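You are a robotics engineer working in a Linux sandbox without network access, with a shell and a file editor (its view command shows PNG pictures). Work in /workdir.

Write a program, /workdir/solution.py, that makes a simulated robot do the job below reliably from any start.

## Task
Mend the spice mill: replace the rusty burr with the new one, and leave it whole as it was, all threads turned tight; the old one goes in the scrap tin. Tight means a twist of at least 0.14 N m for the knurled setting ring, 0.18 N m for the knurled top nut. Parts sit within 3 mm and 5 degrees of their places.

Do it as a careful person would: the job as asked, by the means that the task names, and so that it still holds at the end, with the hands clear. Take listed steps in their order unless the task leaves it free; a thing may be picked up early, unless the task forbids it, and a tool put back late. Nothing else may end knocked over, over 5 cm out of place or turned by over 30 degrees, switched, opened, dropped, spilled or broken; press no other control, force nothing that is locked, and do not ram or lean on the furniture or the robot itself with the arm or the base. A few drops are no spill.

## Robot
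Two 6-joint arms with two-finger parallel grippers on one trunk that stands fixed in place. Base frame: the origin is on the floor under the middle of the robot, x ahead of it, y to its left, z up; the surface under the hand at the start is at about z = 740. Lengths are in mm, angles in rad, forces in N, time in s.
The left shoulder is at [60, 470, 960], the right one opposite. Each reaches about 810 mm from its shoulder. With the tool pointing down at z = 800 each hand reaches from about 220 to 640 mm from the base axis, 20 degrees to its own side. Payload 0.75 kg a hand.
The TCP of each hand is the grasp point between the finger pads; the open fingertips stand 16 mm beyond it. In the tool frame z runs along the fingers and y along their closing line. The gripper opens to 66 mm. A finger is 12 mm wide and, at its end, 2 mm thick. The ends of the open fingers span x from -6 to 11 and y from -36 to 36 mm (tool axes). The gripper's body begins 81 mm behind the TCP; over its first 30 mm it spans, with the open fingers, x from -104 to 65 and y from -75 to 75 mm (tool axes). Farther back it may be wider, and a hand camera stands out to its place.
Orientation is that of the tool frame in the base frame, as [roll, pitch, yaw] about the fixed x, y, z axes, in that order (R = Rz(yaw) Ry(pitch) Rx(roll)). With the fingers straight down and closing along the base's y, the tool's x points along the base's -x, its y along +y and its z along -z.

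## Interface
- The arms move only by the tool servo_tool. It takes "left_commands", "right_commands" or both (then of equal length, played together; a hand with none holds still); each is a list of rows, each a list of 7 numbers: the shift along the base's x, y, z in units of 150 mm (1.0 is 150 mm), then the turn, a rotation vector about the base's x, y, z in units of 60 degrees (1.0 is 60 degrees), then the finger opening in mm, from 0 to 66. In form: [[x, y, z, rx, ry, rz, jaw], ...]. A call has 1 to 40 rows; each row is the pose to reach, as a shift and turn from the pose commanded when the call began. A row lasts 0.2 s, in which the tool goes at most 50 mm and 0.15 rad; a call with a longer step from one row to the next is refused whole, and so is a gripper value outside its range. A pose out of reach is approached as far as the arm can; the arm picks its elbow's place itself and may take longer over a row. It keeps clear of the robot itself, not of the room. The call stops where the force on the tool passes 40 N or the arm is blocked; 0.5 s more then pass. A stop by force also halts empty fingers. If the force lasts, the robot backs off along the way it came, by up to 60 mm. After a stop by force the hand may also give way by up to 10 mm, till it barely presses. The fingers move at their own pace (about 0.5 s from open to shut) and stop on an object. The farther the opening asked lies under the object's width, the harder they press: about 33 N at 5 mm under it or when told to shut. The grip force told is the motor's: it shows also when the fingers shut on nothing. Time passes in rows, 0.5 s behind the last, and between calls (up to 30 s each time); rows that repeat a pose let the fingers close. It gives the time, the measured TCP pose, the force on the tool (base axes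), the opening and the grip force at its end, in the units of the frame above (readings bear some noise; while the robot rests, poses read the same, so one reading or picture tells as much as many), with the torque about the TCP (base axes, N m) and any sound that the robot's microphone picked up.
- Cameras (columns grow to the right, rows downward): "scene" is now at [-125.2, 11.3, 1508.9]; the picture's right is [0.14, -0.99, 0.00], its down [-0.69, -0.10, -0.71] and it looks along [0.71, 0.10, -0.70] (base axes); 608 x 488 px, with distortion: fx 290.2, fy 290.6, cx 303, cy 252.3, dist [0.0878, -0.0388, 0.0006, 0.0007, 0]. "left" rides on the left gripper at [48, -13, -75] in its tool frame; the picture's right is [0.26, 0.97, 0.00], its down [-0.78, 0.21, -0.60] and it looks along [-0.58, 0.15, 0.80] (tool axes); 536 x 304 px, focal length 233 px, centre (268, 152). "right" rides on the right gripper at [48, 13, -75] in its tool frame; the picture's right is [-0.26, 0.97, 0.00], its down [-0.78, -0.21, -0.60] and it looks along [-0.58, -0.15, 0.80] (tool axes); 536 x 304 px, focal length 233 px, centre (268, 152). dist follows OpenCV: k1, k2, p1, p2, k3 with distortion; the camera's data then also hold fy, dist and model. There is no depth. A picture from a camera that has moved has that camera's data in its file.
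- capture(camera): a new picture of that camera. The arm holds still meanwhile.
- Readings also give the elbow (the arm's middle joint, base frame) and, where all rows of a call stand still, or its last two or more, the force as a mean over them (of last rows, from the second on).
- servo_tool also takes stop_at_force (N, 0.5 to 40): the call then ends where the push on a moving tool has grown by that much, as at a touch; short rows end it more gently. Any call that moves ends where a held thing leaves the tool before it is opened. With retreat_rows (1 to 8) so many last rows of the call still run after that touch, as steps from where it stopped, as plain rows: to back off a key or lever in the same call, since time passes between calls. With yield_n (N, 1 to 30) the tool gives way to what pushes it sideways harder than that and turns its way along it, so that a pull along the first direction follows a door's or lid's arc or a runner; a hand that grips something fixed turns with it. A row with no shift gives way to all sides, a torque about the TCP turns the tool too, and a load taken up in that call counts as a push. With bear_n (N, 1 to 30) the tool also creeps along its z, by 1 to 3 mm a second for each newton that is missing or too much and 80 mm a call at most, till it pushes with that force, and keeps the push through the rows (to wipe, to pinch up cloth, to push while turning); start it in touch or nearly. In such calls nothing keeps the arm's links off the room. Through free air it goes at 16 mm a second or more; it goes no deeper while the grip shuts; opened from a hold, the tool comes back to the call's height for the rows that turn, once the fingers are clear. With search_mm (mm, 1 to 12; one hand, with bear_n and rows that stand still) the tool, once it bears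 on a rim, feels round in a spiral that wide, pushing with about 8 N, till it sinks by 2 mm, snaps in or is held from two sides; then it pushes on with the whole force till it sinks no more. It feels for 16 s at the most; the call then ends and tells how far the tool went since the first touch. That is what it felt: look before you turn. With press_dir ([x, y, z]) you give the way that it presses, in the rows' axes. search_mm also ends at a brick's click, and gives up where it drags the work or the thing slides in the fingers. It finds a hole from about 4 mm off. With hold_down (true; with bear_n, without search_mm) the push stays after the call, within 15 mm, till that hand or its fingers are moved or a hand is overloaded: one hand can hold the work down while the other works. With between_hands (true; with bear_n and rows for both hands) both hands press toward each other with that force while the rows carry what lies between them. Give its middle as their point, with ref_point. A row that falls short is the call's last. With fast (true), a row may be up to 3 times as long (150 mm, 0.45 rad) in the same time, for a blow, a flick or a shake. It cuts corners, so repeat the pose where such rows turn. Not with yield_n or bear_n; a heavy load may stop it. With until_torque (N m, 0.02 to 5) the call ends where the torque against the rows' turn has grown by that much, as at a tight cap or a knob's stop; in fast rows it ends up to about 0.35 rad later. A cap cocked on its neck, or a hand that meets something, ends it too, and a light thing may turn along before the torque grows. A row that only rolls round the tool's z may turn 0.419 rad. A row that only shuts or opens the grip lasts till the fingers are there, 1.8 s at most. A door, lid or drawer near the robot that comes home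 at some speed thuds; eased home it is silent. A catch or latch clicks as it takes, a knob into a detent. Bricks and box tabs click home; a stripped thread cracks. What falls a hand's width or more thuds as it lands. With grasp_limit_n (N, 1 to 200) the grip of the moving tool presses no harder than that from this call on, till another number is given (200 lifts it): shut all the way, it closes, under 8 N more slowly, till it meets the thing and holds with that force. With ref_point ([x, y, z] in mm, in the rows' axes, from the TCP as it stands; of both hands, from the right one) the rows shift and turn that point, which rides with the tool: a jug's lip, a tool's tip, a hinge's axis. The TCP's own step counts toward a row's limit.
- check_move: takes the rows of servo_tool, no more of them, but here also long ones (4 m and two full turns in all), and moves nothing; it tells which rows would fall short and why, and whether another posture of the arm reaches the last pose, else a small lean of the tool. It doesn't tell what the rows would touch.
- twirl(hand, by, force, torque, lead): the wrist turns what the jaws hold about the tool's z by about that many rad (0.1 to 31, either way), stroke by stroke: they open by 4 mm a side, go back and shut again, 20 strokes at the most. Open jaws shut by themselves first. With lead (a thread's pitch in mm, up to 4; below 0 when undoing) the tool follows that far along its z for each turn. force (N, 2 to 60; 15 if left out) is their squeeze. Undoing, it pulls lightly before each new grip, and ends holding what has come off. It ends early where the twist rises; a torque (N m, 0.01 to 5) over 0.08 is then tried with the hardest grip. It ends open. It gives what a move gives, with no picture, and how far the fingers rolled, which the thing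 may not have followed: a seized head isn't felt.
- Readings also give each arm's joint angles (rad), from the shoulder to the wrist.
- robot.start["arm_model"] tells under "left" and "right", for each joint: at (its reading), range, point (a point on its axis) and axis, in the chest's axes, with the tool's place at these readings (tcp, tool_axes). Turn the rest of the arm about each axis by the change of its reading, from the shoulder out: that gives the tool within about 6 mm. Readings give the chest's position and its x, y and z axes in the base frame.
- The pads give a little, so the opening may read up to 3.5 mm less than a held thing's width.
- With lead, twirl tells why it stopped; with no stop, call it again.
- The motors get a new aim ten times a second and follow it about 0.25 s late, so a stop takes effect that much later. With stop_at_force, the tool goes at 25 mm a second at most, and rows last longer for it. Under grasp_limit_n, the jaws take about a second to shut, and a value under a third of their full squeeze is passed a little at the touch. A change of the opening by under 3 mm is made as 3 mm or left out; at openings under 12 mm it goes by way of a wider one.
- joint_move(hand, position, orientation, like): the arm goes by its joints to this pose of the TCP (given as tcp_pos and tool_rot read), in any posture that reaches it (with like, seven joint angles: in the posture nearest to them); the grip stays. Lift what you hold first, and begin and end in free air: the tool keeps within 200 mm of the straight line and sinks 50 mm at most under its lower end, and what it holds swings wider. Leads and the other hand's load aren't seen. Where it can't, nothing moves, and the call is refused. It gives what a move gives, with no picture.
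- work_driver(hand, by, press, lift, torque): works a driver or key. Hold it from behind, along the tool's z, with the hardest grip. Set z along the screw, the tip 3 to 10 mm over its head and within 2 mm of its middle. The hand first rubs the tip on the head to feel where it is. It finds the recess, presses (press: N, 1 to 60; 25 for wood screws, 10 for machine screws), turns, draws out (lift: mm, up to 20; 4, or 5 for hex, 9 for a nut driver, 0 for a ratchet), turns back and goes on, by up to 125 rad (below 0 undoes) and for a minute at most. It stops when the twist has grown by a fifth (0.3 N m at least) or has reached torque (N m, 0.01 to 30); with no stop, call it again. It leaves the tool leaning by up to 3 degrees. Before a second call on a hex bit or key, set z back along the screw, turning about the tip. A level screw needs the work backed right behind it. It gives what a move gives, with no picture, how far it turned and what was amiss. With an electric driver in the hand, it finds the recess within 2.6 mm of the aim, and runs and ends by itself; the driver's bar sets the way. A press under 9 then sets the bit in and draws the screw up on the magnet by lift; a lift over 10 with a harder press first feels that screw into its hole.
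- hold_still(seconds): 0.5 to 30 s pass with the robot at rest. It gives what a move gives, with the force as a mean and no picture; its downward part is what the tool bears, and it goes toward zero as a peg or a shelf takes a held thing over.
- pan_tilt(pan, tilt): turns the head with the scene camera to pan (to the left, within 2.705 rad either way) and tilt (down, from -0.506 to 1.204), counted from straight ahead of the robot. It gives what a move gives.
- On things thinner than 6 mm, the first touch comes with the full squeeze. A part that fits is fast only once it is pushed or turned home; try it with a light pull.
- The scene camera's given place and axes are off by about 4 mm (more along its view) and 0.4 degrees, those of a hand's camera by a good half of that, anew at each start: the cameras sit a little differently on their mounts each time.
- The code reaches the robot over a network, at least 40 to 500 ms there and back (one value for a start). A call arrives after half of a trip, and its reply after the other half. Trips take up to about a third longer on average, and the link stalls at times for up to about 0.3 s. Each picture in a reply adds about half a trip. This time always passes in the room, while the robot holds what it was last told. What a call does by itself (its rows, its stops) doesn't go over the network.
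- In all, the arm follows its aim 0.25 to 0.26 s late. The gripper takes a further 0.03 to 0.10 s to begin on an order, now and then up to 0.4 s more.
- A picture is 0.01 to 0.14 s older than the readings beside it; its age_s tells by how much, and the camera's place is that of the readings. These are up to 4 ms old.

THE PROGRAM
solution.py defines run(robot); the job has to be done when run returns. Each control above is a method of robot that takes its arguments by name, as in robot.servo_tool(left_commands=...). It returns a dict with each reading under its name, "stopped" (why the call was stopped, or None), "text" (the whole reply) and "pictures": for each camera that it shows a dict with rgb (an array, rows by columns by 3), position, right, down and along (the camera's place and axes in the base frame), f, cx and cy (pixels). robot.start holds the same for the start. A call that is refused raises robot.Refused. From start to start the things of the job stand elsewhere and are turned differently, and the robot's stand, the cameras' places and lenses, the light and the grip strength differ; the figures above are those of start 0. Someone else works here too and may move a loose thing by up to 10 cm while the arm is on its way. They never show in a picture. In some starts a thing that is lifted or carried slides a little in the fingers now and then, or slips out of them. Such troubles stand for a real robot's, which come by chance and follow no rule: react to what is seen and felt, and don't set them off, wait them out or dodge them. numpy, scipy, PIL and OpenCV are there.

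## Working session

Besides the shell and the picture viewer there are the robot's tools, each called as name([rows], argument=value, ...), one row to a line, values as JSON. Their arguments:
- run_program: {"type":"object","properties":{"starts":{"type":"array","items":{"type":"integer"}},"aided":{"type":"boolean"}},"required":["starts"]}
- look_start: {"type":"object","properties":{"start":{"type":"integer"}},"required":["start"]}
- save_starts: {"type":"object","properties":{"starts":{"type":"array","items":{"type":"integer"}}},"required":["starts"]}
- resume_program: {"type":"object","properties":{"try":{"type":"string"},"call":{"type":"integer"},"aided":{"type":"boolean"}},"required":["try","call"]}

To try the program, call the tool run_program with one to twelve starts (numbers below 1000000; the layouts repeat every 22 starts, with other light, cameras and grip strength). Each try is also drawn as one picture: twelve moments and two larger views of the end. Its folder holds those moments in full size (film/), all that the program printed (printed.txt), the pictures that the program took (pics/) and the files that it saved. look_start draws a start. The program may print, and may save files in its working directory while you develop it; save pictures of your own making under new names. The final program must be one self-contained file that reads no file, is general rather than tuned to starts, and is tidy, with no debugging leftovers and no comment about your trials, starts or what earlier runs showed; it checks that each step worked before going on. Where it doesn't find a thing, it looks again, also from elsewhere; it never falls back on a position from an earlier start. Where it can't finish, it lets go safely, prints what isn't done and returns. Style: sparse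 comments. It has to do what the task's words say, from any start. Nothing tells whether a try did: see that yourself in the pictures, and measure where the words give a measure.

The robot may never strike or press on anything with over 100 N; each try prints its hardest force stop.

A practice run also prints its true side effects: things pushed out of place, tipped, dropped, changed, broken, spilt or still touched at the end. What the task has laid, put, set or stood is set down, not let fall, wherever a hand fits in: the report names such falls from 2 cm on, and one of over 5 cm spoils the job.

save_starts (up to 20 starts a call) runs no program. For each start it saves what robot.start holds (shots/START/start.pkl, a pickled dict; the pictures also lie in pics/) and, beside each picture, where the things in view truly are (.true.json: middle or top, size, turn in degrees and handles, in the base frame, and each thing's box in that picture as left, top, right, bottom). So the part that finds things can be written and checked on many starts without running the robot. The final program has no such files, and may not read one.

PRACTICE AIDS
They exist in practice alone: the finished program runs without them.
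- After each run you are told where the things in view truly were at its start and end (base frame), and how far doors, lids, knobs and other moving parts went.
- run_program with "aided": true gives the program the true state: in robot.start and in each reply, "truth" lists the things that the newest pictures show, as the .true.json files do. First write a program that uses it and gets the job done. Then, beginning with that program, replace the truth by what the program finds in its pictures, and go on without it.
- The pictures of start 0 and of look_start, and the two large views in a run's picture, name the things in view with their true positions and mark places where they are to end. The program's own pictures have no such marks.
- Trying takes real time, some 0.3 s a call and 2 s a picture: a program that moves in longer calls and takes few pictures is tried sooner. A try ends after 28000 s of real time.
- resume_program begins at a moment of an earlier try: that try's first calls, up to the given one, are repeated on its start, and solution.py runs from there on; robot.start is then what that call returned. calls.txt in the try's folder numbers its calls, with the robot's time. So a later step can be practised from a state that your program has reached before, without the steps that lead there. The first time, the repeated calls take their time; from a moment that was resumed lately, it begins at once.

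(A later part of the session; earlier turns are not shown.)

```bash
cd /workdir/src; cat vision.py things.py
```

```text
from geometry import *


def tone(rgb):
    """Log brightness and two log colour ratios, whose steps hardly depend on the light."""
    f = np.log(np.asarray(rgb, np.float32) + 20)
    return f @ np.float32([[.3, 2.5, 0], [.5, -2.5, 1.5], [.2, 0, -1.5]])


WOOD, GREEN, CREAM, BRASS, STEEL, BLACK, RUST, TAN, RED, SLATE, UNKNOWN = range(11)
TONES = tone([(115, 78, 58), (36, 54, 43), (165, 155, 135), (130, 100, 40), (150, 148, 143),
              (16, 15, 15), (68, 36, 28), (200, 160, 100), (160, 35, 32), (36, 35, 35), (0, 0, 0)]) * (0.85, 0.5, 0.55)


class Shape:
    """Turned profiles, as x offset and points (r, z, material from there on), and boxes."""

    def __init__(self, profiles=(), boxes=()):
        bands = [(*a[:2], *b[:2], x, a[2]) for x, points in profiles for a, b in zip(points, points[1:])]
        self.bands = np.array(bands, float).reshape(-1, 6)
        self.boxes = np.array(boxes, float).reshape(-1, 7)
        self.corners = self.edges((0, 0, 1e4), 6)[0]

    def cast(self, eye, rays):
        depths, materials = [np.full((1, len(rays)), np.inf)], [[UNKNOWN]]
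        with np.errstate(all='ignore'):
            r0, z0, r1, z1, x, m = self.bands.T[:, :, None]
            dr, dz, ox, oy = r1 - r0, z1 - z0, eye[0] - x, eye[1]
            u, v, w = rays.T
            k0, k1 = r0 * dz + dr * (eye[2] - z0), dr * w
            a = dz ** 2 * (u * u + v * v) - k1 ** 2
            b = dz ** 2 * (ox * u + oy * v) - k0 * k1
            c = dz ** 2 * (ox * ox + oy * oy) - k0 ** 2
            root = np.sqrt(np.where(dz == 0, 0, b * b - a * c))
            for t in ((-b - root) / a, (-b + root) / a):
                r, z = np.hypot(ox + t * u, oy + t * v) - r0, eye[2] + t * w - z0
                along, off = r * dr + z * dz, r * dz - z * dr
                hit = (along >= 0) & (along <= dr ** 2 + dz ** 2) & (abs(off) < 1e-3) & (t > 0)
                depths.append(np.where(hit, t, np.inf))
                materials.append(m[:, 0])
            lo = (self.boxes[:, None, 0:6:2] - eye) / rays
            hi = (self.boxes[:, None, 1:6:2] - eye) / rays
            near, far = np.minimum(lo, hi).max(2), np.maximum(lo, hi).min(2)
            depths.append(np.where((near < far) & (near > 0), near, np.inf))
            materials.append(self.boxes[:, 6])
        depths = np.vstack(depths)
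        return depths.min(0), np.concatenate(materials)[depths.argmin(0)].astype(int)

    def edges(self, eye, step):
        """Points and tangents of all creases, and of the silhouette as seen from eye."""
        points, tangents = [np.zeros((0, 3))], [np.zeros((0, 3))]

        def line(a, b):
            n = int(norm(b - a) / step + 0.6)
            points.append(a + (np.arange(n)[:, None] + 0.5) / max(n, 1) * (b - a))
            tangents.append(np.tile(unit(b - a), (n, 1)))

        for r, z, x in sorted({(r, z, b[4]) for b in self.bands for r, z in (b[:2], b[2:4]) if r > 0}):
            t = np.linspace(0, 2 * np.pi, int(2 * np.pi * r / step) + 4, endpoint=False)
            points.append(np.c_[x + r * np.cos(t), r * np.sin(t), z + 0 * t])
            tangents.append(np.c_[-np.sin(t), np.cos(t), 0 * t])
        for r0, z0, r1, z1, x, _ in self.bands[self.bands[:, 1] != self.bands[:, 3]]:
            c = (r0 + (r1 - r0) * (eye[2] - z0) / (z1 - z0)) / max(np.hypot(eye[0] - x, eye[1]), 1e-6)
            if abs(c) < 1:
                for t in np.arctan2(eye[1], eye[0] - x) + np.arccos(c) * np.array([-1, 1]):
                    line(*(np.array([x + r * np.cos(t), r * np.sin(t), z]) for r, z in ((r0, z0), (r1, z1))))
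        for box in self.boxes:
            corners = np.array([(x, y, z) for x in box[0:2] for y in box[2:4] for z in box[4:6]])
            for i, bit in np.ndindex(8, 3):
                if not i >> bit & 1:
                    line(corners[i], corners[i | 1 << bit])
        return np.vstack(points), np.vstack(tangents)


def placed(model, T):
    """A model is a list of shapes with their poses."""
    return [(shape, T @ at) for shape, at in model]


def corners_of(model):
    return np.vstack([apply(at, shape.corners) for shape, at in model])


class Picture:
    def __init__(self, data):
        self.rgb, self.f, self.centre = data['rgb'], data['f'], np.array([data['cx'], data['cy']])
        self.size = np.array(self.rgb.shape[1::-1])
        self.camera = framed(data['position'], [data['right'], data['down'], data['along']])
        self.hidden = np.zeros(self.rgb.shape[:2], np.uint8)
        if 'dist' in data:
            lens, ideal = (np.array([[self.f, 0, data['cx']], [0, fy, data['cy']], [0, 0, 1]])
                           for fy in (data.get('fy', self.f), self.f))
            self.rgb = cv2.undistort(self.rgb, lens, np.array(data['dist']), None, ideal)
        self.tones = tone(cv2.GaussianBlur(self.rgb.astype(np.float32), (0, 0), 0.7))

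    def project(self, X):
        return X[..., :2] / np.maximum(X[..., 2:], 1) * self.f + self.centre

    def rays(self, uv):
        return unit(np.c_[(uv - self.centre) / self.f, np.ones(len(uv))])

    def sample(self, uv):
        return cv2.remap(self.tones, np.float32(uv), None, cv2.INTER_LINEAR, borderMode=cv2.BORDER_REPLICATE)

    def hide(self, X):
        """Masks what lies within the hull of these points (camera's frame)."""
        uv = self.project(np.maximum(X, (-np.inf, -np.inf, 5)))
        hull = cv2.fillConvexPoly(0 * self.hidden, cv2.convexHull(np.int32(np.round(uv))), 1)
        self.hidden |= cv2.dilate(hull, np.ones((7, 7), np.uint8))

    def clear(self, uv):
        ij = np.clip(np.round(uv), 0, self.size - 1).astype(int)
        return np.all((uv > 2) & (uv < self.size - 3), -1) & (self.hidden[ij[..., 1], ij[..., 0]] == 0)


def cast(things, rays):
    depth, material = np.full(len(rays), np.inf), np.full(len(rays), WOOD)
    for shape, T in things:
        d, m = shape.cast(inv(T)[:3, 3], rays @ T[:3, :3])
        material = np.where(d < depth, m, material)
        depth = np.minimum(d, depth)
    return depth, material


def outline(pic, model, T, others, spacing=3, masked=True):
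    """Visible points of the model (at T in the camera's frame) where two materials meet in the picture."""
    step = max(1.0, norm(apply(T, model[-1][1][:3, 3])) * spacing / pic.f)
    edges = [(at, *shape.edges(inv(T @ at)[:3, 3], step)) for shape, at in model]
    X = np.vstack([apply(at, points) for at, points, _ in edges])
    ahead = np.vstack([apply(at, points + 0.1 * tangents) for at, points, tangents in edges])
    uv = pic.project(apply(T, X))
    normal = unit(pic.project(apply(T, ahead)) - uv)[:, ::-1] * (1, -1)
    keep = (apply(T, X)[:, 2] > 20) & (pic.clear(uv) if masked else True)
    things = placed(model, T) + list(others)
    X, uv, normal = X[keep], uv[keep], normal[keep]
    (da, a), (db, b) = (cast(things, pic.rays(uv + side * normal)) for side in (-0.15, 0.15))
    keep = (a != b) & (a != UNKNOWN) & (b != UNKNOWN) & (np.minimum(da, db) > norm(apply(T, X), axis=1) - 5)
    X, uv, normal, a, b = X[keep], uv[keep], normal[keep], a[keep], b[keep]
    far_a, far_b = (cast(things, pic.rays(uv + side * normal))[1] for side in (-1.5, 1.5))
    keep = (a == far_a) & (b == far_b) & (norm(TONES[b] - TONES[a], axis=1) > 0.25)
    return X[keep], uv[keep], normal[keep], TONES[b[keep]] - TONES[a[keep]]


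def find_edges(pic, uv, normal, contrast, reach):
    """Offsets along the normals to the best steps of the expected kind, and which of them are real."""
    s = np.arange(-reach - 1.5, reach + 2, 0.5)
    probe = uv[:, None] + s[:, None] * normal[:, None]
    profile = np.einsum('nsc,nc->ns', pic.sample(probe), unit(contrast))
    slope = (profile[:, 4:] - profile[:, :-4]) / norm(contrast, axis=1)[:, None]
    s = s[2:-2]
    peak = (slope[:, 1:-1] >= slope[:, :-2]) & (slope[:, 1:-1] > slope[:, 2:]) & pic.clear(probe[:, 3:-3])
    score = np.where(peak, np.minimum(slope[:, 1:-1], 0.6), 0) * np.exp(-0.7 * (s[1:-1] / reach) ** 2)
    i, k = np.arange(len(uv)), score.argmax(1) + 1
    left, top, right = slope[i, k - 1], slope[i, k], slope[i, k + 1]
    shift = s[k] + 0.25 * (right - left) / np.maximum(2 * top - left - right, 1e-6)
    return shift, (score.max(1) > 0) & (top > 0.12)


def likeness(step, contrast):
    """How well steps of tone match the expected ones, from about -0.3 to 1."""
    size = norm(contrast, axis=-1)
    along = (step * contrast).sum(-1) / size ** 2
    astray = norm(step - along[..., None] * contrast, axis=-1) / size
    return np.clip(2 * along - astray, -0.3, 1)


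@dataclass
class Fit:
    pose: np.ndarray
    info: np.ndarray
    likeness: float
    score: float  # less than the likeness where much of the thing is out of sight


def refine(pic, model, T, spread, others=(), reaches=(6, 4, 3, 2)):
    """Fits the model's pose to the picture's edges; spread is the covariance of a twist of T."""
    x, prior = np.zeros(6), inv(spread)
    for reach in reaches:
        now = T @ twist(x)
        X, uv, normal, contrast = outline(pic, model, now, others)
        if len(X) < 10:
            return None
        shift, real = find_edges(pic, uv, normal, contrast, reach)
        Y = apply(now, X)
        pull = np.c_[normal, -(normal * Y[:, :2]).sum(1) / Y[:, 2]] * pic.f / Y[:, 2:] @ now[:3, :3]
        J, step = np.c_[pull, np.cross(X, pull)], np.zeros(6)
        for scale in (reach, reach / 2, reach / 3, reach / 4):
            weight = real / (1 + ((shift - J @ step) / max(scale, 0.8)) ** 2) ** 2
            info = J.T @ (weight[:, None] * J)
            step = np.linalg.solve(info + prior, J.T @ (weight * shift) - prior @ x)
        x = untwist(twist(x) @ twist(step))
    sides = pic.sample(uv[:, None] + ((J @ step)[:, None] + (-1.5, 1.5))[..., None] * normal[:, None])
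    alike = likeness(sides[:, 1] - sides[:, 0], contrast).mean()
    in_sight = pic.clear(pic.project(corners_of(placed(model, now)))).mean()
    return Fit(T @ twist(x), info, alike, alike * min(1, 0.3 + in_sight))


def scan(pic, model, T, radius, yaws=(0,), others=()):
    """The best few poses of the model within radius of T, shifted and turned on the table (base frame)."""
    view = inv(pic.camera)
    distance = norm(T[:3, 3] - pic.camera[:3, 3])
    step, tile = 2.2 * distance / pic.f, min(0.4 * distance, 2 * radius)
    count = int(np.ceil(2 * radius / tile - 0.01))
    centres, inner = (np.arange(count) - (count - 1) / 2) * tile, np.arange(-tile / 2, tile / 2 + step / 2, step)
    shifts = np.array([(dx, dy, 0) for dx in inner for dy in inner])
    found = []
    for cx, cy, yaw in product(centres, centres, yaws):
        centre = turned(moved(T, cx, cy), (0, 0, yaw), T[:3, 3] + (cx, cy, 0))
        X, _, normal, contrast = outline(pic, model, view @ centre, others, masked=False)
        if len(X) < 10:
            continue
        some = np.linspace(0, len(X) - 1, min(len(X), 150)).astype(int)
        uv = pic.project(apply(view, apply(centre, X[some]) + shifts[:, None]))
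        scores = likeness(pic.sample(uv + 1.8 * normal[some]) - pic.sample(uv - 1.8 * normal[some]), contrast[some])
        clear = pic.clear(uv)
        scores = (scores * clear).sum(1) / (clear.sum(1) + 0.25 * len(some))
        found.append((scores.max(), moved(centre, *shifts[scores.argmax()])))
    return [T for _, T in sorted(found, key=lambda entry: -entry[0])[:3]]


def best_of(fits):
    return max(filter(None, fits), key=lambda fit: fit.score, default=None)


def best_fit(pic, model, T, spread, radius, swing, others=(), reaches=(6, 4, 3, 2)):
    """Searches within radius of T (base frame) and turned by up to swing; the turn is then searched again on the spot."""
    def yaws(step):
        return np.linspace(-swing, swing, 2 * int(swing / step + 0.6) + 1) * (swing > 0.4 * step)

    fit = best_of(refine(pic, model, inv(pic.camera) @ start, spread, others, reaches)
                  for start in scan(pic, model, T, radius, yaws(0.3), others))
    if fit and swing > 0.1:
        spot = fit.pose @ upright(0, 0, 0, yaw_of(T) - yaw_of(pic.camera @ fit.pose))
        other = best_of(refine(pic, model, spot @ upright(0, 0, 0, yaw), spread, others, (3,)) for yaw in yaws(0.08))
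        fit = best_of((fit, other and refine(pic, model, other.pose, spread, others, reaches)))
    return fit


def bare_table(pic, cell=5):
    """Points of the table in front of the robot, and how far each is from anything that is not bare wood."""
    x, y = np.meshgrid(np.arange(270, 800, cell), np.arange(-400, 700, cell))
    points = np.dstack([x, y, TABLE + 0 * x]).astype(float)
    uv = pic.project(apply(inv(pic.camera), points))
    odd = (pic.sample(uv) - np.median(pic.sample(uv), (0, 1))) * (0.35, 1, 1)
    bare = cv2.medianBlur(np.uint8((norm(odd, axis=-1) < 0.3) & pic.clear(uv)), 3)
    return points.reshape(-1, 3), cell * cv2.distanceTransform(bare, cv2.DIST_L2, 5).ravel()
from vision import *

# Heights above the table: the spindle's two steps and its tip, and the floor of the tray and the tin.
FLATS, SHOULDER, TIP, FLOOR = 150, 161, 172, 4


def lathe(*points):
    return 0, points


def tray_shape(length, width, height, taper, material, *extras):
    """An open box; its round corners are left out."""
    x, y = length / 2, width / 2
    walls = [(taper - x, x - taper, taper - y, y - taper, 0, FLOOR), (-x, 3 - x, -y, y, FLOOR, height),
             (x - 3, x, -y, y, FLOOR, height), (-x, x, -y, 3 - y, FLOOR, height), (-x, x, y - 3, y, FLOOR, height)]
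    corners = [(u - 5, u + 5, v - 5, v + 5, 0, height + 1, UNKNOWN) for u in (4 - x, x - 4) for v in (4 - y, y - 4)]
    return Shape(boxes=[(*wall, material) for wall in walls] + corners + list(extras))


def burr_shape(face, neck, cone):
    return Shape([lathe((0, 0, cone), (23, 0, cone), (23, 3, cone), (18.9, 12, cone), (12.5, 20, cone), (10.1, 20, neck),
                        (10.1, 34, face), (5.2, 34, BLACK), (5.2, 0, BLACK))])


def ring_shape(side, bore):
    return Shape([lathe((5.4, 0, side), (17.7, 0, side), (17.7, 12, BRASS), (5.4, 12, bore), (5.4, 0, bore))])


def nut_shape(side):
    return Shape([lathe((0, 0, side), (13, 0, side), (13, 11.9, STEEL), (10, 16.5, STEEL), (6.5, 18, STEEL),
                        (0, 18.5, STEEL))])


def crank_shape(face, side, low=0):
    knob = (-80, ((6, low + 4, UNKNOWN), (12, low + 12, UNKNOWN), (12, 31, UNKNOWN), (0, 34, UNKNOWN)))
    return Shape([lathe((0, 0, side), (10.8, 0, side), (10.8, 10.8, face), (6, 10.8, UNKNOWN), (0, 10.8, UNKNOWN)), knob],
                 [(-87, -8, -6.3, 6.3, low, 3.8, face)])


def body_shape():
    return Shape([lathe((66, 0, GREEN), (66, 5.9, GREEN), (57, 12, GREEN), (43, 22, GREEN), (37, 36, GREEN),
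                        (37, 58, GREEN), (42.2, 65, GREEN), (42.2, 68.3, GREEN), (32.2, 73, GREEN), (32.2, 87.2, GREEN),
                        (31.2, 88.3, GREEN), (27.5, 88.3, STEEL), (24.7, 88.3, BLACK), (24.7, 70, BLACK),
                        (5, 70, UNKNOWN), (5, SHOULDER, UNKNOWN), (3, SHOULDER, UNKNOWN), (3, TIP, UNKNOWN),
                        (0, TIP, UNKNOWN))], [(-13, 13, -70, -36, 14, 34, UNKNOWN)])


def hopper_shape():
    bowl = lathe((33, 7, CREAM), (33, 0, CREAM), (37.7, 0, CREAM), (39.8, 16, CREAM), (46.3, 28, CREAM),
                 (50.5, 38, CREAM), (51.3, 53.2, GREEN), (52, 54.5, GREEN), (51, 56, GREEN), (49.5, 54.4, CREAM),
                 (45, 36, CREAM), (33, 16, CREAM), (26.6, 9.6, CREAM), (26.6, 7, CREAM), (33, 7, CREAM))
    boss = lathe((0, 43, GREEN), (11.7, 43, GREEN), (11.7, 56, GREEN), (6, 56, UNKNOWN), (0, 56, UNKNOWN))
    return Shape([bowl, boss], [(9, 49, -6.4, 6.4, 44, 55, GREEN), (-49, -9, -6.4, 6.4, 44, 55, GREEN)])


@dataclass(eq=False)
class Thing:
    name: str
    shape: Shape
    height: float
    radius: float
    period: float = 0       # the turn after which it looks the same; 0 if it is round
    middle: float = 0       # x of its middle, from its axis
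    inside: np.ndarray = 0  # half the length and width of its floor
    fitted: Shape = None    # its looks on the mill, where bright metal mirrors other things
    seat: float = 0         # height of its foot on the mill
    bore: float = 0         # height of its bore's mouth above its foot
    grip: float = 0         # height of the TCP above its foot
    width: float = 0        # between the fingers
    berth: float = 0        # room that the hand needs between it and the rest of the mill
    lean: float = 0
    pitch: float = 0
    thread: float = 0
    torque: float = 0
    waist: tuple = None     # where a leaning hand can pinch it
    tipped: float = 0       # how far it lies from upright, about its y
    at: np.ndarray = None   # the pose of its shape when it lies so
    family: list = None     # the same part in each way that it can lie, upright first


def lying(part, tipped, height, shape=None, waist=None, spin=0.0):
    """Adds a way in which the part can lie, with its waist at this height."""
    at = pose((0, 0, height), rot((0, tipped, 0)) @ rot((0, 0, spin))) @ pose(-np.array(waist or part.waist))
    part.family.append(replace(part, shape=shape or part.shape, height=apply(at, part.shape.corners)[:, 2].max(),
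                               radius=part.radius - part.middle, period=2 * np.pi * (tipped < np.pi), middle=0, grip=45,
                               waist=(0, 0, height), tipped=tipped, at=at))


def burr(name, shape):
    return Thing(name, shape, 34, 23, seat=70, grip=39, width=19.5, berth=150, lean=0.2, waist=(0, 0, 28))


MILL = Thing('mill', body_shape(), 179.5, 66, 2 * np.pi)
TRAY = Thing('tray', tray_shape(100, 100, 12, 3, TAN), 34, 70, np.pi / 2, inside=np.array([47, 47]))
TIN = Thing('scrap tin', tray_shape(120, 110, 30, 1, RED, (-36, 36, -55.3, -55, 4, 27, CREAM)), 34, 80, 2 * np.pi,
            inside=np.array([57, 52]))
OLD_BURR = burr('rusty burr', burr_shape(RUST, RUST, RUST))
NEW_BURR = burr('new burr', burr_shape(STEEL, WOOD, UNKNOWN))
HOPPER = Thing('hopper', hopper_shape(), 56, 52, np.pi, seat=82, bore=43, grip=50, width=22.6, berth=160, waist=(0, 0, 46))
RING = Thing('setting ring', ring_shape(RUST, BLACK), 12, 18, fitted=ring_shape(BRASS, UNKNOWN), seat=138, grip=19,
             width=34.7, berth=180, pitch=1.5, thread=5, torque=0.14, waist=(0, 0, 7))
CRANK = Thing('crank', crank_shape(SLATE, BLACK), 34, 52, 2 * np.pi, middle=-40, seat=150, grip=18.5, width=22, berth=180,
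              waist=(0, 0, 6))
NUT = Thing('top nut', nut_shape(RUST), 18.5, 13, fitted=nut_shape(STEEL), seat=161, grip=18.5, width=24.6, berth=210,
            pitch=1, thread=6.3, torque=0.18, waist=(0, 0, 7))
HANDOVER = Thing('spot for handing over', Shape(), 0, 23)
DROOPING_CRANK = crank_shape(UNKNOWN, UNKNOWN, low=-16)
ON_TOP = HOPPER, RING, CRANK, NUT

for each in MILL, TRAY, TIN, HANDOVER, OLD_BURR, NEW_BURR, *ON_TOP:
    each.family, each.at = [each], HERE
for each in OLD_BURR, NEW_BURR:
    lying(each, 1.967, 11.6)
for each in -1, 1:
    lying(CRANK, np.pi / 2, 12, waist=(-80, 0, 22), spin=each * np.pi / 2)
lying(RING, np.pi / 2, 17.7)
lying(NUT, np.pi / 2, 13)
lying(NUT, np.pi, 11.5)
```

```bash
cd /workdir/src; cat bench.py
```

```text
from arm import *

FAR_LEAN = 0.4

# Views as lean, roll and the TCP's distance above the thing.
CLOSE_VIEWS = (0.1, -1.1, 55), (0.1, 1.1, 55)
ROUND_VIEWS = ((0.3, 0, 170), (0.25, 0, 70), (0.1, -1.4, 60), (0.1, -2.8, 60), (0.65, -1.0, 90), (0.65, 0.9, 90),
               (0.1, 2.4, 60), (0.1, 1.1, 55))

# Changes of lean and roll for another look, as where glare hides a thing.
SIDESTEPS = (0.2, 0.7), (0.35, -0.6), (0, 1.5)


class Bench:
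    """What is where, and the looks that tell."""

    def __init__(self, robot):
        self.link = Link(robot)
        self.left, self.right = Arm(self.link, 'left'), Arm(self.link, 'right')
        self.places, self.lettering = {}, None
        self.mounted = {part: upright(0, 0, part.seat) for part in (OLD_BURR, *ON_TOP)}

    # What is known

    @property
    def clamped(self):
        return NUT in self.mounted and self.mounted[NUT][2, 3] < NUT.seat + 0.1

    def looks(self, part):
        return DROOPING_CRANK if part is CRANK and not self.clamped else part.fitted or part.shape

    def model(self, thing, without=None):
        model = [(thing.shape, thing.at)]
        if thing is MILL:
            model += [(self.looks(part), T) for part, T in self.mounted.items() if part is not without]
        if thing is TRAY and not self.as_it_lies(NEW_BURR):
            model.append((NEW_BURR.shape, upright(0, 0, FLOOR)))
        return model

    def as_it_lies(self, part):
        return next((thing for thing in part.family if thing in self.places), None)

    def lies_in(self, T, box, margin=0):
        return box in self.places and np.all(abs(apply(inv(self.places[box]), T[:3, 3])[:2]) < box.inside - margin)

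    def note(self, thing, T):
        """Records that the thing rests under T, on the table or in the tray or the tin."""
        boxed = thing.width and (self.lies_in(T, TRAY) or self.lies_in(T, TIN))
        self.places.pop(self.as_it_lies(thing), None)
        self.places[thing] = upright(T[0, 3], T[1, 3], TABLE + FLOOR * bool(boxed), yaw_of(T))

    def around(self, thing=None):
        """The other things that stand on the table."""
        away = [thing, *self.mounted, *(arm.held for arm in self.link.arms)]
        return [other for other in self.places if not any(member in away for member in other.family)]

    def others(self, pic, thing, arm=None):
        """The rest of what is known to be near the camera's view, in its frame."""
        view = inv(pic.camera)
        others = [entry for other in self.around(thing) for entry in placed(self.model(other), view @ self.places[other])]
        if arm and arm.held not in (None, thing):
            others += placed(self.model(arm.held), inv(arm.lens) @ arm.grip)
        return others

    def cloud(self, thing):
        return corners_of(placed(self.model(thing), self.places[thing]))

    def has_room(self, tools, thing=None, margin=12):
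        """Whether the hand keeps off the table and the things in each of the tool's poses; the fingers may meet this one."""
        clouds = {other: self.cloud(other) for other in self.around()}
        points = np.vstack(list(clouds.values()))
        needs = np.vstack([np.tile((other is not thing, margin, margin), (len(X), 1)) for other, X in clouds.items()])
        corners = [corner for box in HAND[1:] for corner in product(*box.T)]
        for tool in tools:
            X = apply(inv(tool), points)[:, None]
            gaps = norm(np.maximum(np.maximum(HAND[:, 0] - X, X - HAND[:, 1]), 0), axis=2)
            if np.any(gaps < needs) or apply(tool, corners)[:, 2].min() < TABLE + 11:
                return False
        return True

    # Getting about

    def rest(self, *arms):
        for arm in arms:
            goal = arm.stance(arm.points[0] * (1, 1, 0) + (280, 70, TABLE + 310))
            if norm(gap(arm.tool, arm.forward(goal))[:3]) > 30:
                arm.travel(goal)

    def use(self, arm):
        self.rest(*(other for other in self.link.arms if other is not arm))
        return arm

    def approach(self, arm, goal, thing, jaw):
        """Goes to a stance at the thing: just over its top if the way is short and free, else high up."""
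        way = [arm.forward(q) for q in np.linspace(arm.q, goal, 12)]
        low = apart(way[0], way[-1]) < 130 and thing not in (MILL, *self.mounted) and self.has_room(way, thing)
        arm.travel(goal, TABLE + thing.height + 25 if low else TRANSIT, jaw)

    def view(self, arm, thing, place, lean, roll, distance):
        for far in distance + np.arange(0, 200, 20):
            goal = arm.stance(place[:3, 3] + (0, 0, thing.height), lean, roll, (12 - 0.48 * far, 0, far))
            if self.has_room([arm.forward(goal)], thing, 20):
                break
        self.approach(arm, goal, thing, None if arm.held else OPEN)
        return arm.look()

    # Finding things

    def spot(self, pic, thing, T, radius, spread, reaches=(6, 4, 3, 2)):
        """The best fit of the thing near T, leaving out what the other things cover."""
        for other in self.around(thing):
            if other is not HANDOVER and not (thing.width and other in (TRAY, TIN)):
                pic.hide(apply(inv(pic.camera), self.cloud(other)))
        return best_fit(pic, self.model(thing), T, np.diag(spread) ** 2, radius, thing.period / 2,
                        self.others(pic, thing), reaches)

    def candidates(self, thing):
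        """Places where the head's camera may show the thing, with scores; it should have bare wood round it."""
        for pan, tilt in (0.05, 0.85), (-0.25, 0.8), (0.35, 0.8):
            self.link.call('pan_tilt', pan=pan, tilt=tilt)
            pic = self.link.capture('scene')
            points, room = bare_table(pic)
            for _ in range(3):
                fit = self.spot(pic, thing, upright(540, 60, TABLE), 400, (8, 8, .1, .001, .001, .3), (3, 2, 2))
                if fit:
                    T = pic.camera @ fit.pose
                    ring = abs(norm(points - T[:3, 3], axis=1) - thing.radius - 15) < 10
                    yield fit.score * min(1, np.sum(room[ring] > 0) / (0.55 * ring.sum() + 1)), T
                    pic.hide(corners_of(placed(self.model(thing), fit.pose)))

    def scene_search(self, thing):
        self.rest(self.left, self.right)
        found = [(0.4, None)]
        for score, T in self.candidates(thing):
            found.append((score, T))
            if score > 0.65:
                break
        _, T = max(found, key=lambda entry: entry[0])
        if T is None:
            raise Trouble(f'the {thing.name} is not to be seen')
        self.note(thing, T)

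    def recognise(self, arm, thing, place):
        """Looks closely at the place; records how the part lies there, if it does."""
        pics = [self.view(arm, thing, place, *view) for view in CLOSE_VIEWS]
        found = []
        for member in thing.family:
            fits = [self.spot(pic, member, place, 30, (4, 4, 2, .02, .02, .2)) for pic in pics]
            if all(fits):
                found.append((np.mean([fit.likeness for fit in fits]), member, pics[1].camera @ fits[1].pose))
        score, member, T = max(found, key=lambda entry: entry[0], default=(0, None, None))
        if score > 0.4:
            self.note(member, T)
        return score > 0.4

    def hand_search(self, arm, thing):
        """Looks round the thing's last known place with the hand's camera, and then farther off."""
        last = self.places[thing]
        tries = [(last, roll) for roll in np.array([0, 1, -1]) * (2.1 if last[0, 3] < 590 else 0.9)]
        tries += [(moved(last, 210 * np.cos(turn), 210 * np.sin(turn)), 0) for turn in np.arange(6) * np.pi / 3]
        for place, roll in tries[:9 if thing.width else 3]:
            if place[0, 3] < 250 or arm.distance(place[:3, 3]) > 760:
                continue
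            pic = self.view(arm, thing, place, 0.2, roll, 230 - thing.height / 2)
            fit = best_of(self.spot(pic, member, place, 150, (5, 5, 3, .02, .02, .2)) for member in thing.family)
            if fit and fit.score > 0.45:
                if len(thing.family) == 1:
                    return self.note(thing, pic.camera @ fit.pose)
                T = pic.camera @ fit.pose
                if self.recognise(arm, thing, upright(*T[:2, 3], TABLE)):
                    return
        self.scene_search(thing)

    # Measuring

    def sight(self, survey, thing, pic):
        T, spread = survey.expect(pic.q)
        radius, swing = 3 * np.sqrt(np.diag(spread)[[0, 5]]) + (2, 0)
        fit = best_fit(pic, self.model(thing), pic.camera @ T, 4 * spread, radius, min(swing, thing.period / 2),
                       self.others(pic, thing, survey.arm))
        return bool(fit and fit.likeness > 0.4 and survey.add(pic.q, fit))

    def glance(self, arm, thing, pic, drift=3.0, swing=0.03):
        """Corrects the thing's place from one picture; tells whether it was seen."""
        survey = Survey(arm, self.places[thing], drift, swing)
        seen = self.sight(survey, thing, pic)
        self.note(thing, survey.place)
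        return seen

    def locate(self, arm, thing, views, drift=6.0, swing=0.03):
        """Measures the thing's place from the views, searching for it if need be, and returns the pictures."""
        known = arm.errors, arm.doubt
        for sidestep in SIDESTEPS:
            survey, pics, missed = Survey(arm, self.places[thing], drift, swing), [], 0
            for lean, roll, distance in views:
                for view in (lean, roll), (lean + sidestep[0], roll - sidestep[1] * np.copysign(1, roll)):
                    pic = self.view(arm, thing, survey.place, *view, distance)
                    if self.sight(survey, thing, pic):
                        pics.append(pic)
                        break
                else:
                    missed += 1
                    if missed > len(pics) / 2:
                        break
            else:
                self.note(thing, survey.place)
                for pic in pics:
                    pic.camera = arm.camera(pic.q, arm.errors)
                return pics
            arm.errors, arm.doubt, drift, swing = *known, 10, 0.3
            if sidestep != SIDESTEPS[-1]:
                self.hand_search(arm, thing)
            if thing not in self.places:
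                break
        raise Trouble(f'the {thing.name} could not be measured')

    def measure(self, part, pics, heights, spread, yaws=(0,)):
        """The likeliest pose of a part on the spindle in the mill's frame, and its likeness."""
        results = []
        for height, yaw in product(heights, yaws):
            start, fits = upright(0, 0, height, yaw), []
            for pic in pics:
                mill = inv(pic.camera) @ self.places[MILL]
                fit = refine(pic, [(part.fitted or part.shape, HERE)], mill @ start, np.diag(spread) ** 2,
                             placed(self.model(MILL, without=part), mill))
                if fit:
                    fits.append(np.r_[fit.likeness, untwist(inv(mill @ start) @ fit.pose)])
            if fits:
                mean = np.mean(fits, 0)
                results.append((mean[0], start @ twist(mean[1:])))
        return max(results, key=lambda result: result[0], default=(0, HERE))

    def read_lettering(self):
        """Sees how the body is turned, by comparing the lettering round its waist with the first sight of it."""
        arm, mill = self.left, self.places[MILL]
        front = apply(mill, (0, -110, 140))
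        arm.travel(arm.stance(front, 0.1, wrap(yaw_of(mill) + np.pi / 2 - arm.bearing(front))), jaw=OPEN)
        pic = arm.look()
        fit = refine(pic, self.model(MILL), inv(pic.camera) @ mill, np.diag([3, 3, 2, 0.01, 0.01, 1e-4]) ** 2)
        if not fit:
            raise Trouble('the front of the mill is not to be seen')
        step, slack = 0.005, 140
        turn, z = np.meshgrid(np.arange(-1.6, 1.6, step), np.arange(35, 58))
        strip = pic.sample(pic.project(apply(fit.pose, np.dstack([37 * np.sin(turn), -37 * np.cos(turn), z]))))[..., 0]
        strip = strip - cv2.blur(strip, (61, 1))
        if self.lettering is None:
            self.lettering = strip[3:-3, slack:-slack]
        _, match, _, (column, _) = cv2.minMaxLoc(cv2.matchTemplate(strip, self.lettering, cv2.TM_CCOEFF_NORMED))
        if match > 0.5:
            turn = upright(0, 0, 0, (column - slack) * step)
            self.places[MILL] = mill @ turn
            self.mounted = {part: inv(turn) @ T for part, T in self.mounted.items()}

    def inspect(self):
        """Measures where the mill is, and how its body, its hopper and its crank are turned."""
        pics = self.locate(self.use(self.left), MILL, CLOSE_VIEWS, drift=3)
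        for part, swing in (HOPPER, 1.56), (CRANK, 0.48):
            if part in self.mounted and (part is HOPPER or self.clamped):
                yaws = np.arange(-swing, swing, 0.12)
                _, T = self.measure(part, pics, [part.seat], (0.3, 0.3, 0.5, 0.005, 0.005, 0.08), yaws)
                self.mounted[part] = upright(0, 0, part.seat, yaw_of(T))
        self.read_lettering()
        return pics

    def check_grip(self, arm, pic):
        """Sees how the held part sits in the fingers; tells whether that is nearly as it was gripped."""
        part, before, axes = arm.held, arm.grip, block_diag(arm.grip[:3, :3], arm.grip[:3, :3])
        sway = 0.1 if part is CRANK else 0.02
        spread = axes.T @ np.diag([1, 0.3, 0.7, 0.01, sway, 0.1 * bool(part.period) + 0.001]) ** 2 @ axes
        shape = part.fitted if part.fitted and apart(arm.tool, self.places[MILL]) < 40 else part.shape
        starts = [moved(before, dx, 0, dz) for dx, dz in ((0, 0), (-3, 0), (3, 0), (0, 4), (0, 8))]
        starts += [turned(before, before[:3, :3] @ (0, -droop, 0), (0, 0, 10)) for droop in (0.25, 0.5) if part is CRANK]
        best = 0.3, before
        for start in starts:
            fit = refine(pic, [(shape, HERE)], inv(arm.lens) @ start, spread, self.others(pic, part, arm), (4, 3, 2))
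            if fit:
                score = fit.likeness - 0.03 * norm(gap(before, arm.lens @ fit.pose) * (1, 1, 1, 5, 5, 0))
                best = max(best, (score, arm.lens @ fit.pose), key=lambda entry: entry[0])
        arm.grip = best[1]
        return norm(gap(before, arm.grip)[:3]) < 7 and norm(gap(before, arm.grip)[3:5]) < 0.2

    def free_spots(self, part, arms, yaw=0.0, room_wanted=65):
        """Places on the bare table that the arms reach, near the mill first; yaw counts from the first arm's bearing."""
        middles, room = bare_table(self.link.capture('scene'))
        yaws = yaw + arms[0].bearing(middles.T)
        feet = middles - part.middle * np.c_[np.cos(yaws), np.sin(yaws), 0 * yaws]
        for other in self.around(part):
            room = np.minimum(room, norm(middles - apply(self.places[other], (other.middle, 0, 0)), axis=1) - other.radius)
        to_mill = norm(feet - self.places[MILL][:3, 3], axis=1)
        cost = to_mill + 3 * np.maximum(part.radius + room_wanted - room, 0) + 10 * np.maximum(part.berth - to_mill, 0)
        for arm in arms:
            farthest = 545 + 290 * (FAR_LEAN if arm is self.right else part.lean)
            cost += 10 * abs(arm.distance(feet) - np.clip(arm.distance(feet), 320, farthest))
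        cost[(room < part.radius + 25) | (middles[:, 0] < 275 + part.radius)] = np.inf
        while cost.min() < 900:
            best = cost.argmin()
            yield upright(*feet[best], yaws[best])
            cost[norm(feet - feet[best], axis=1) < 30] = np.inf
        raise Trouble(f'there is no room for the {part.name}')
```

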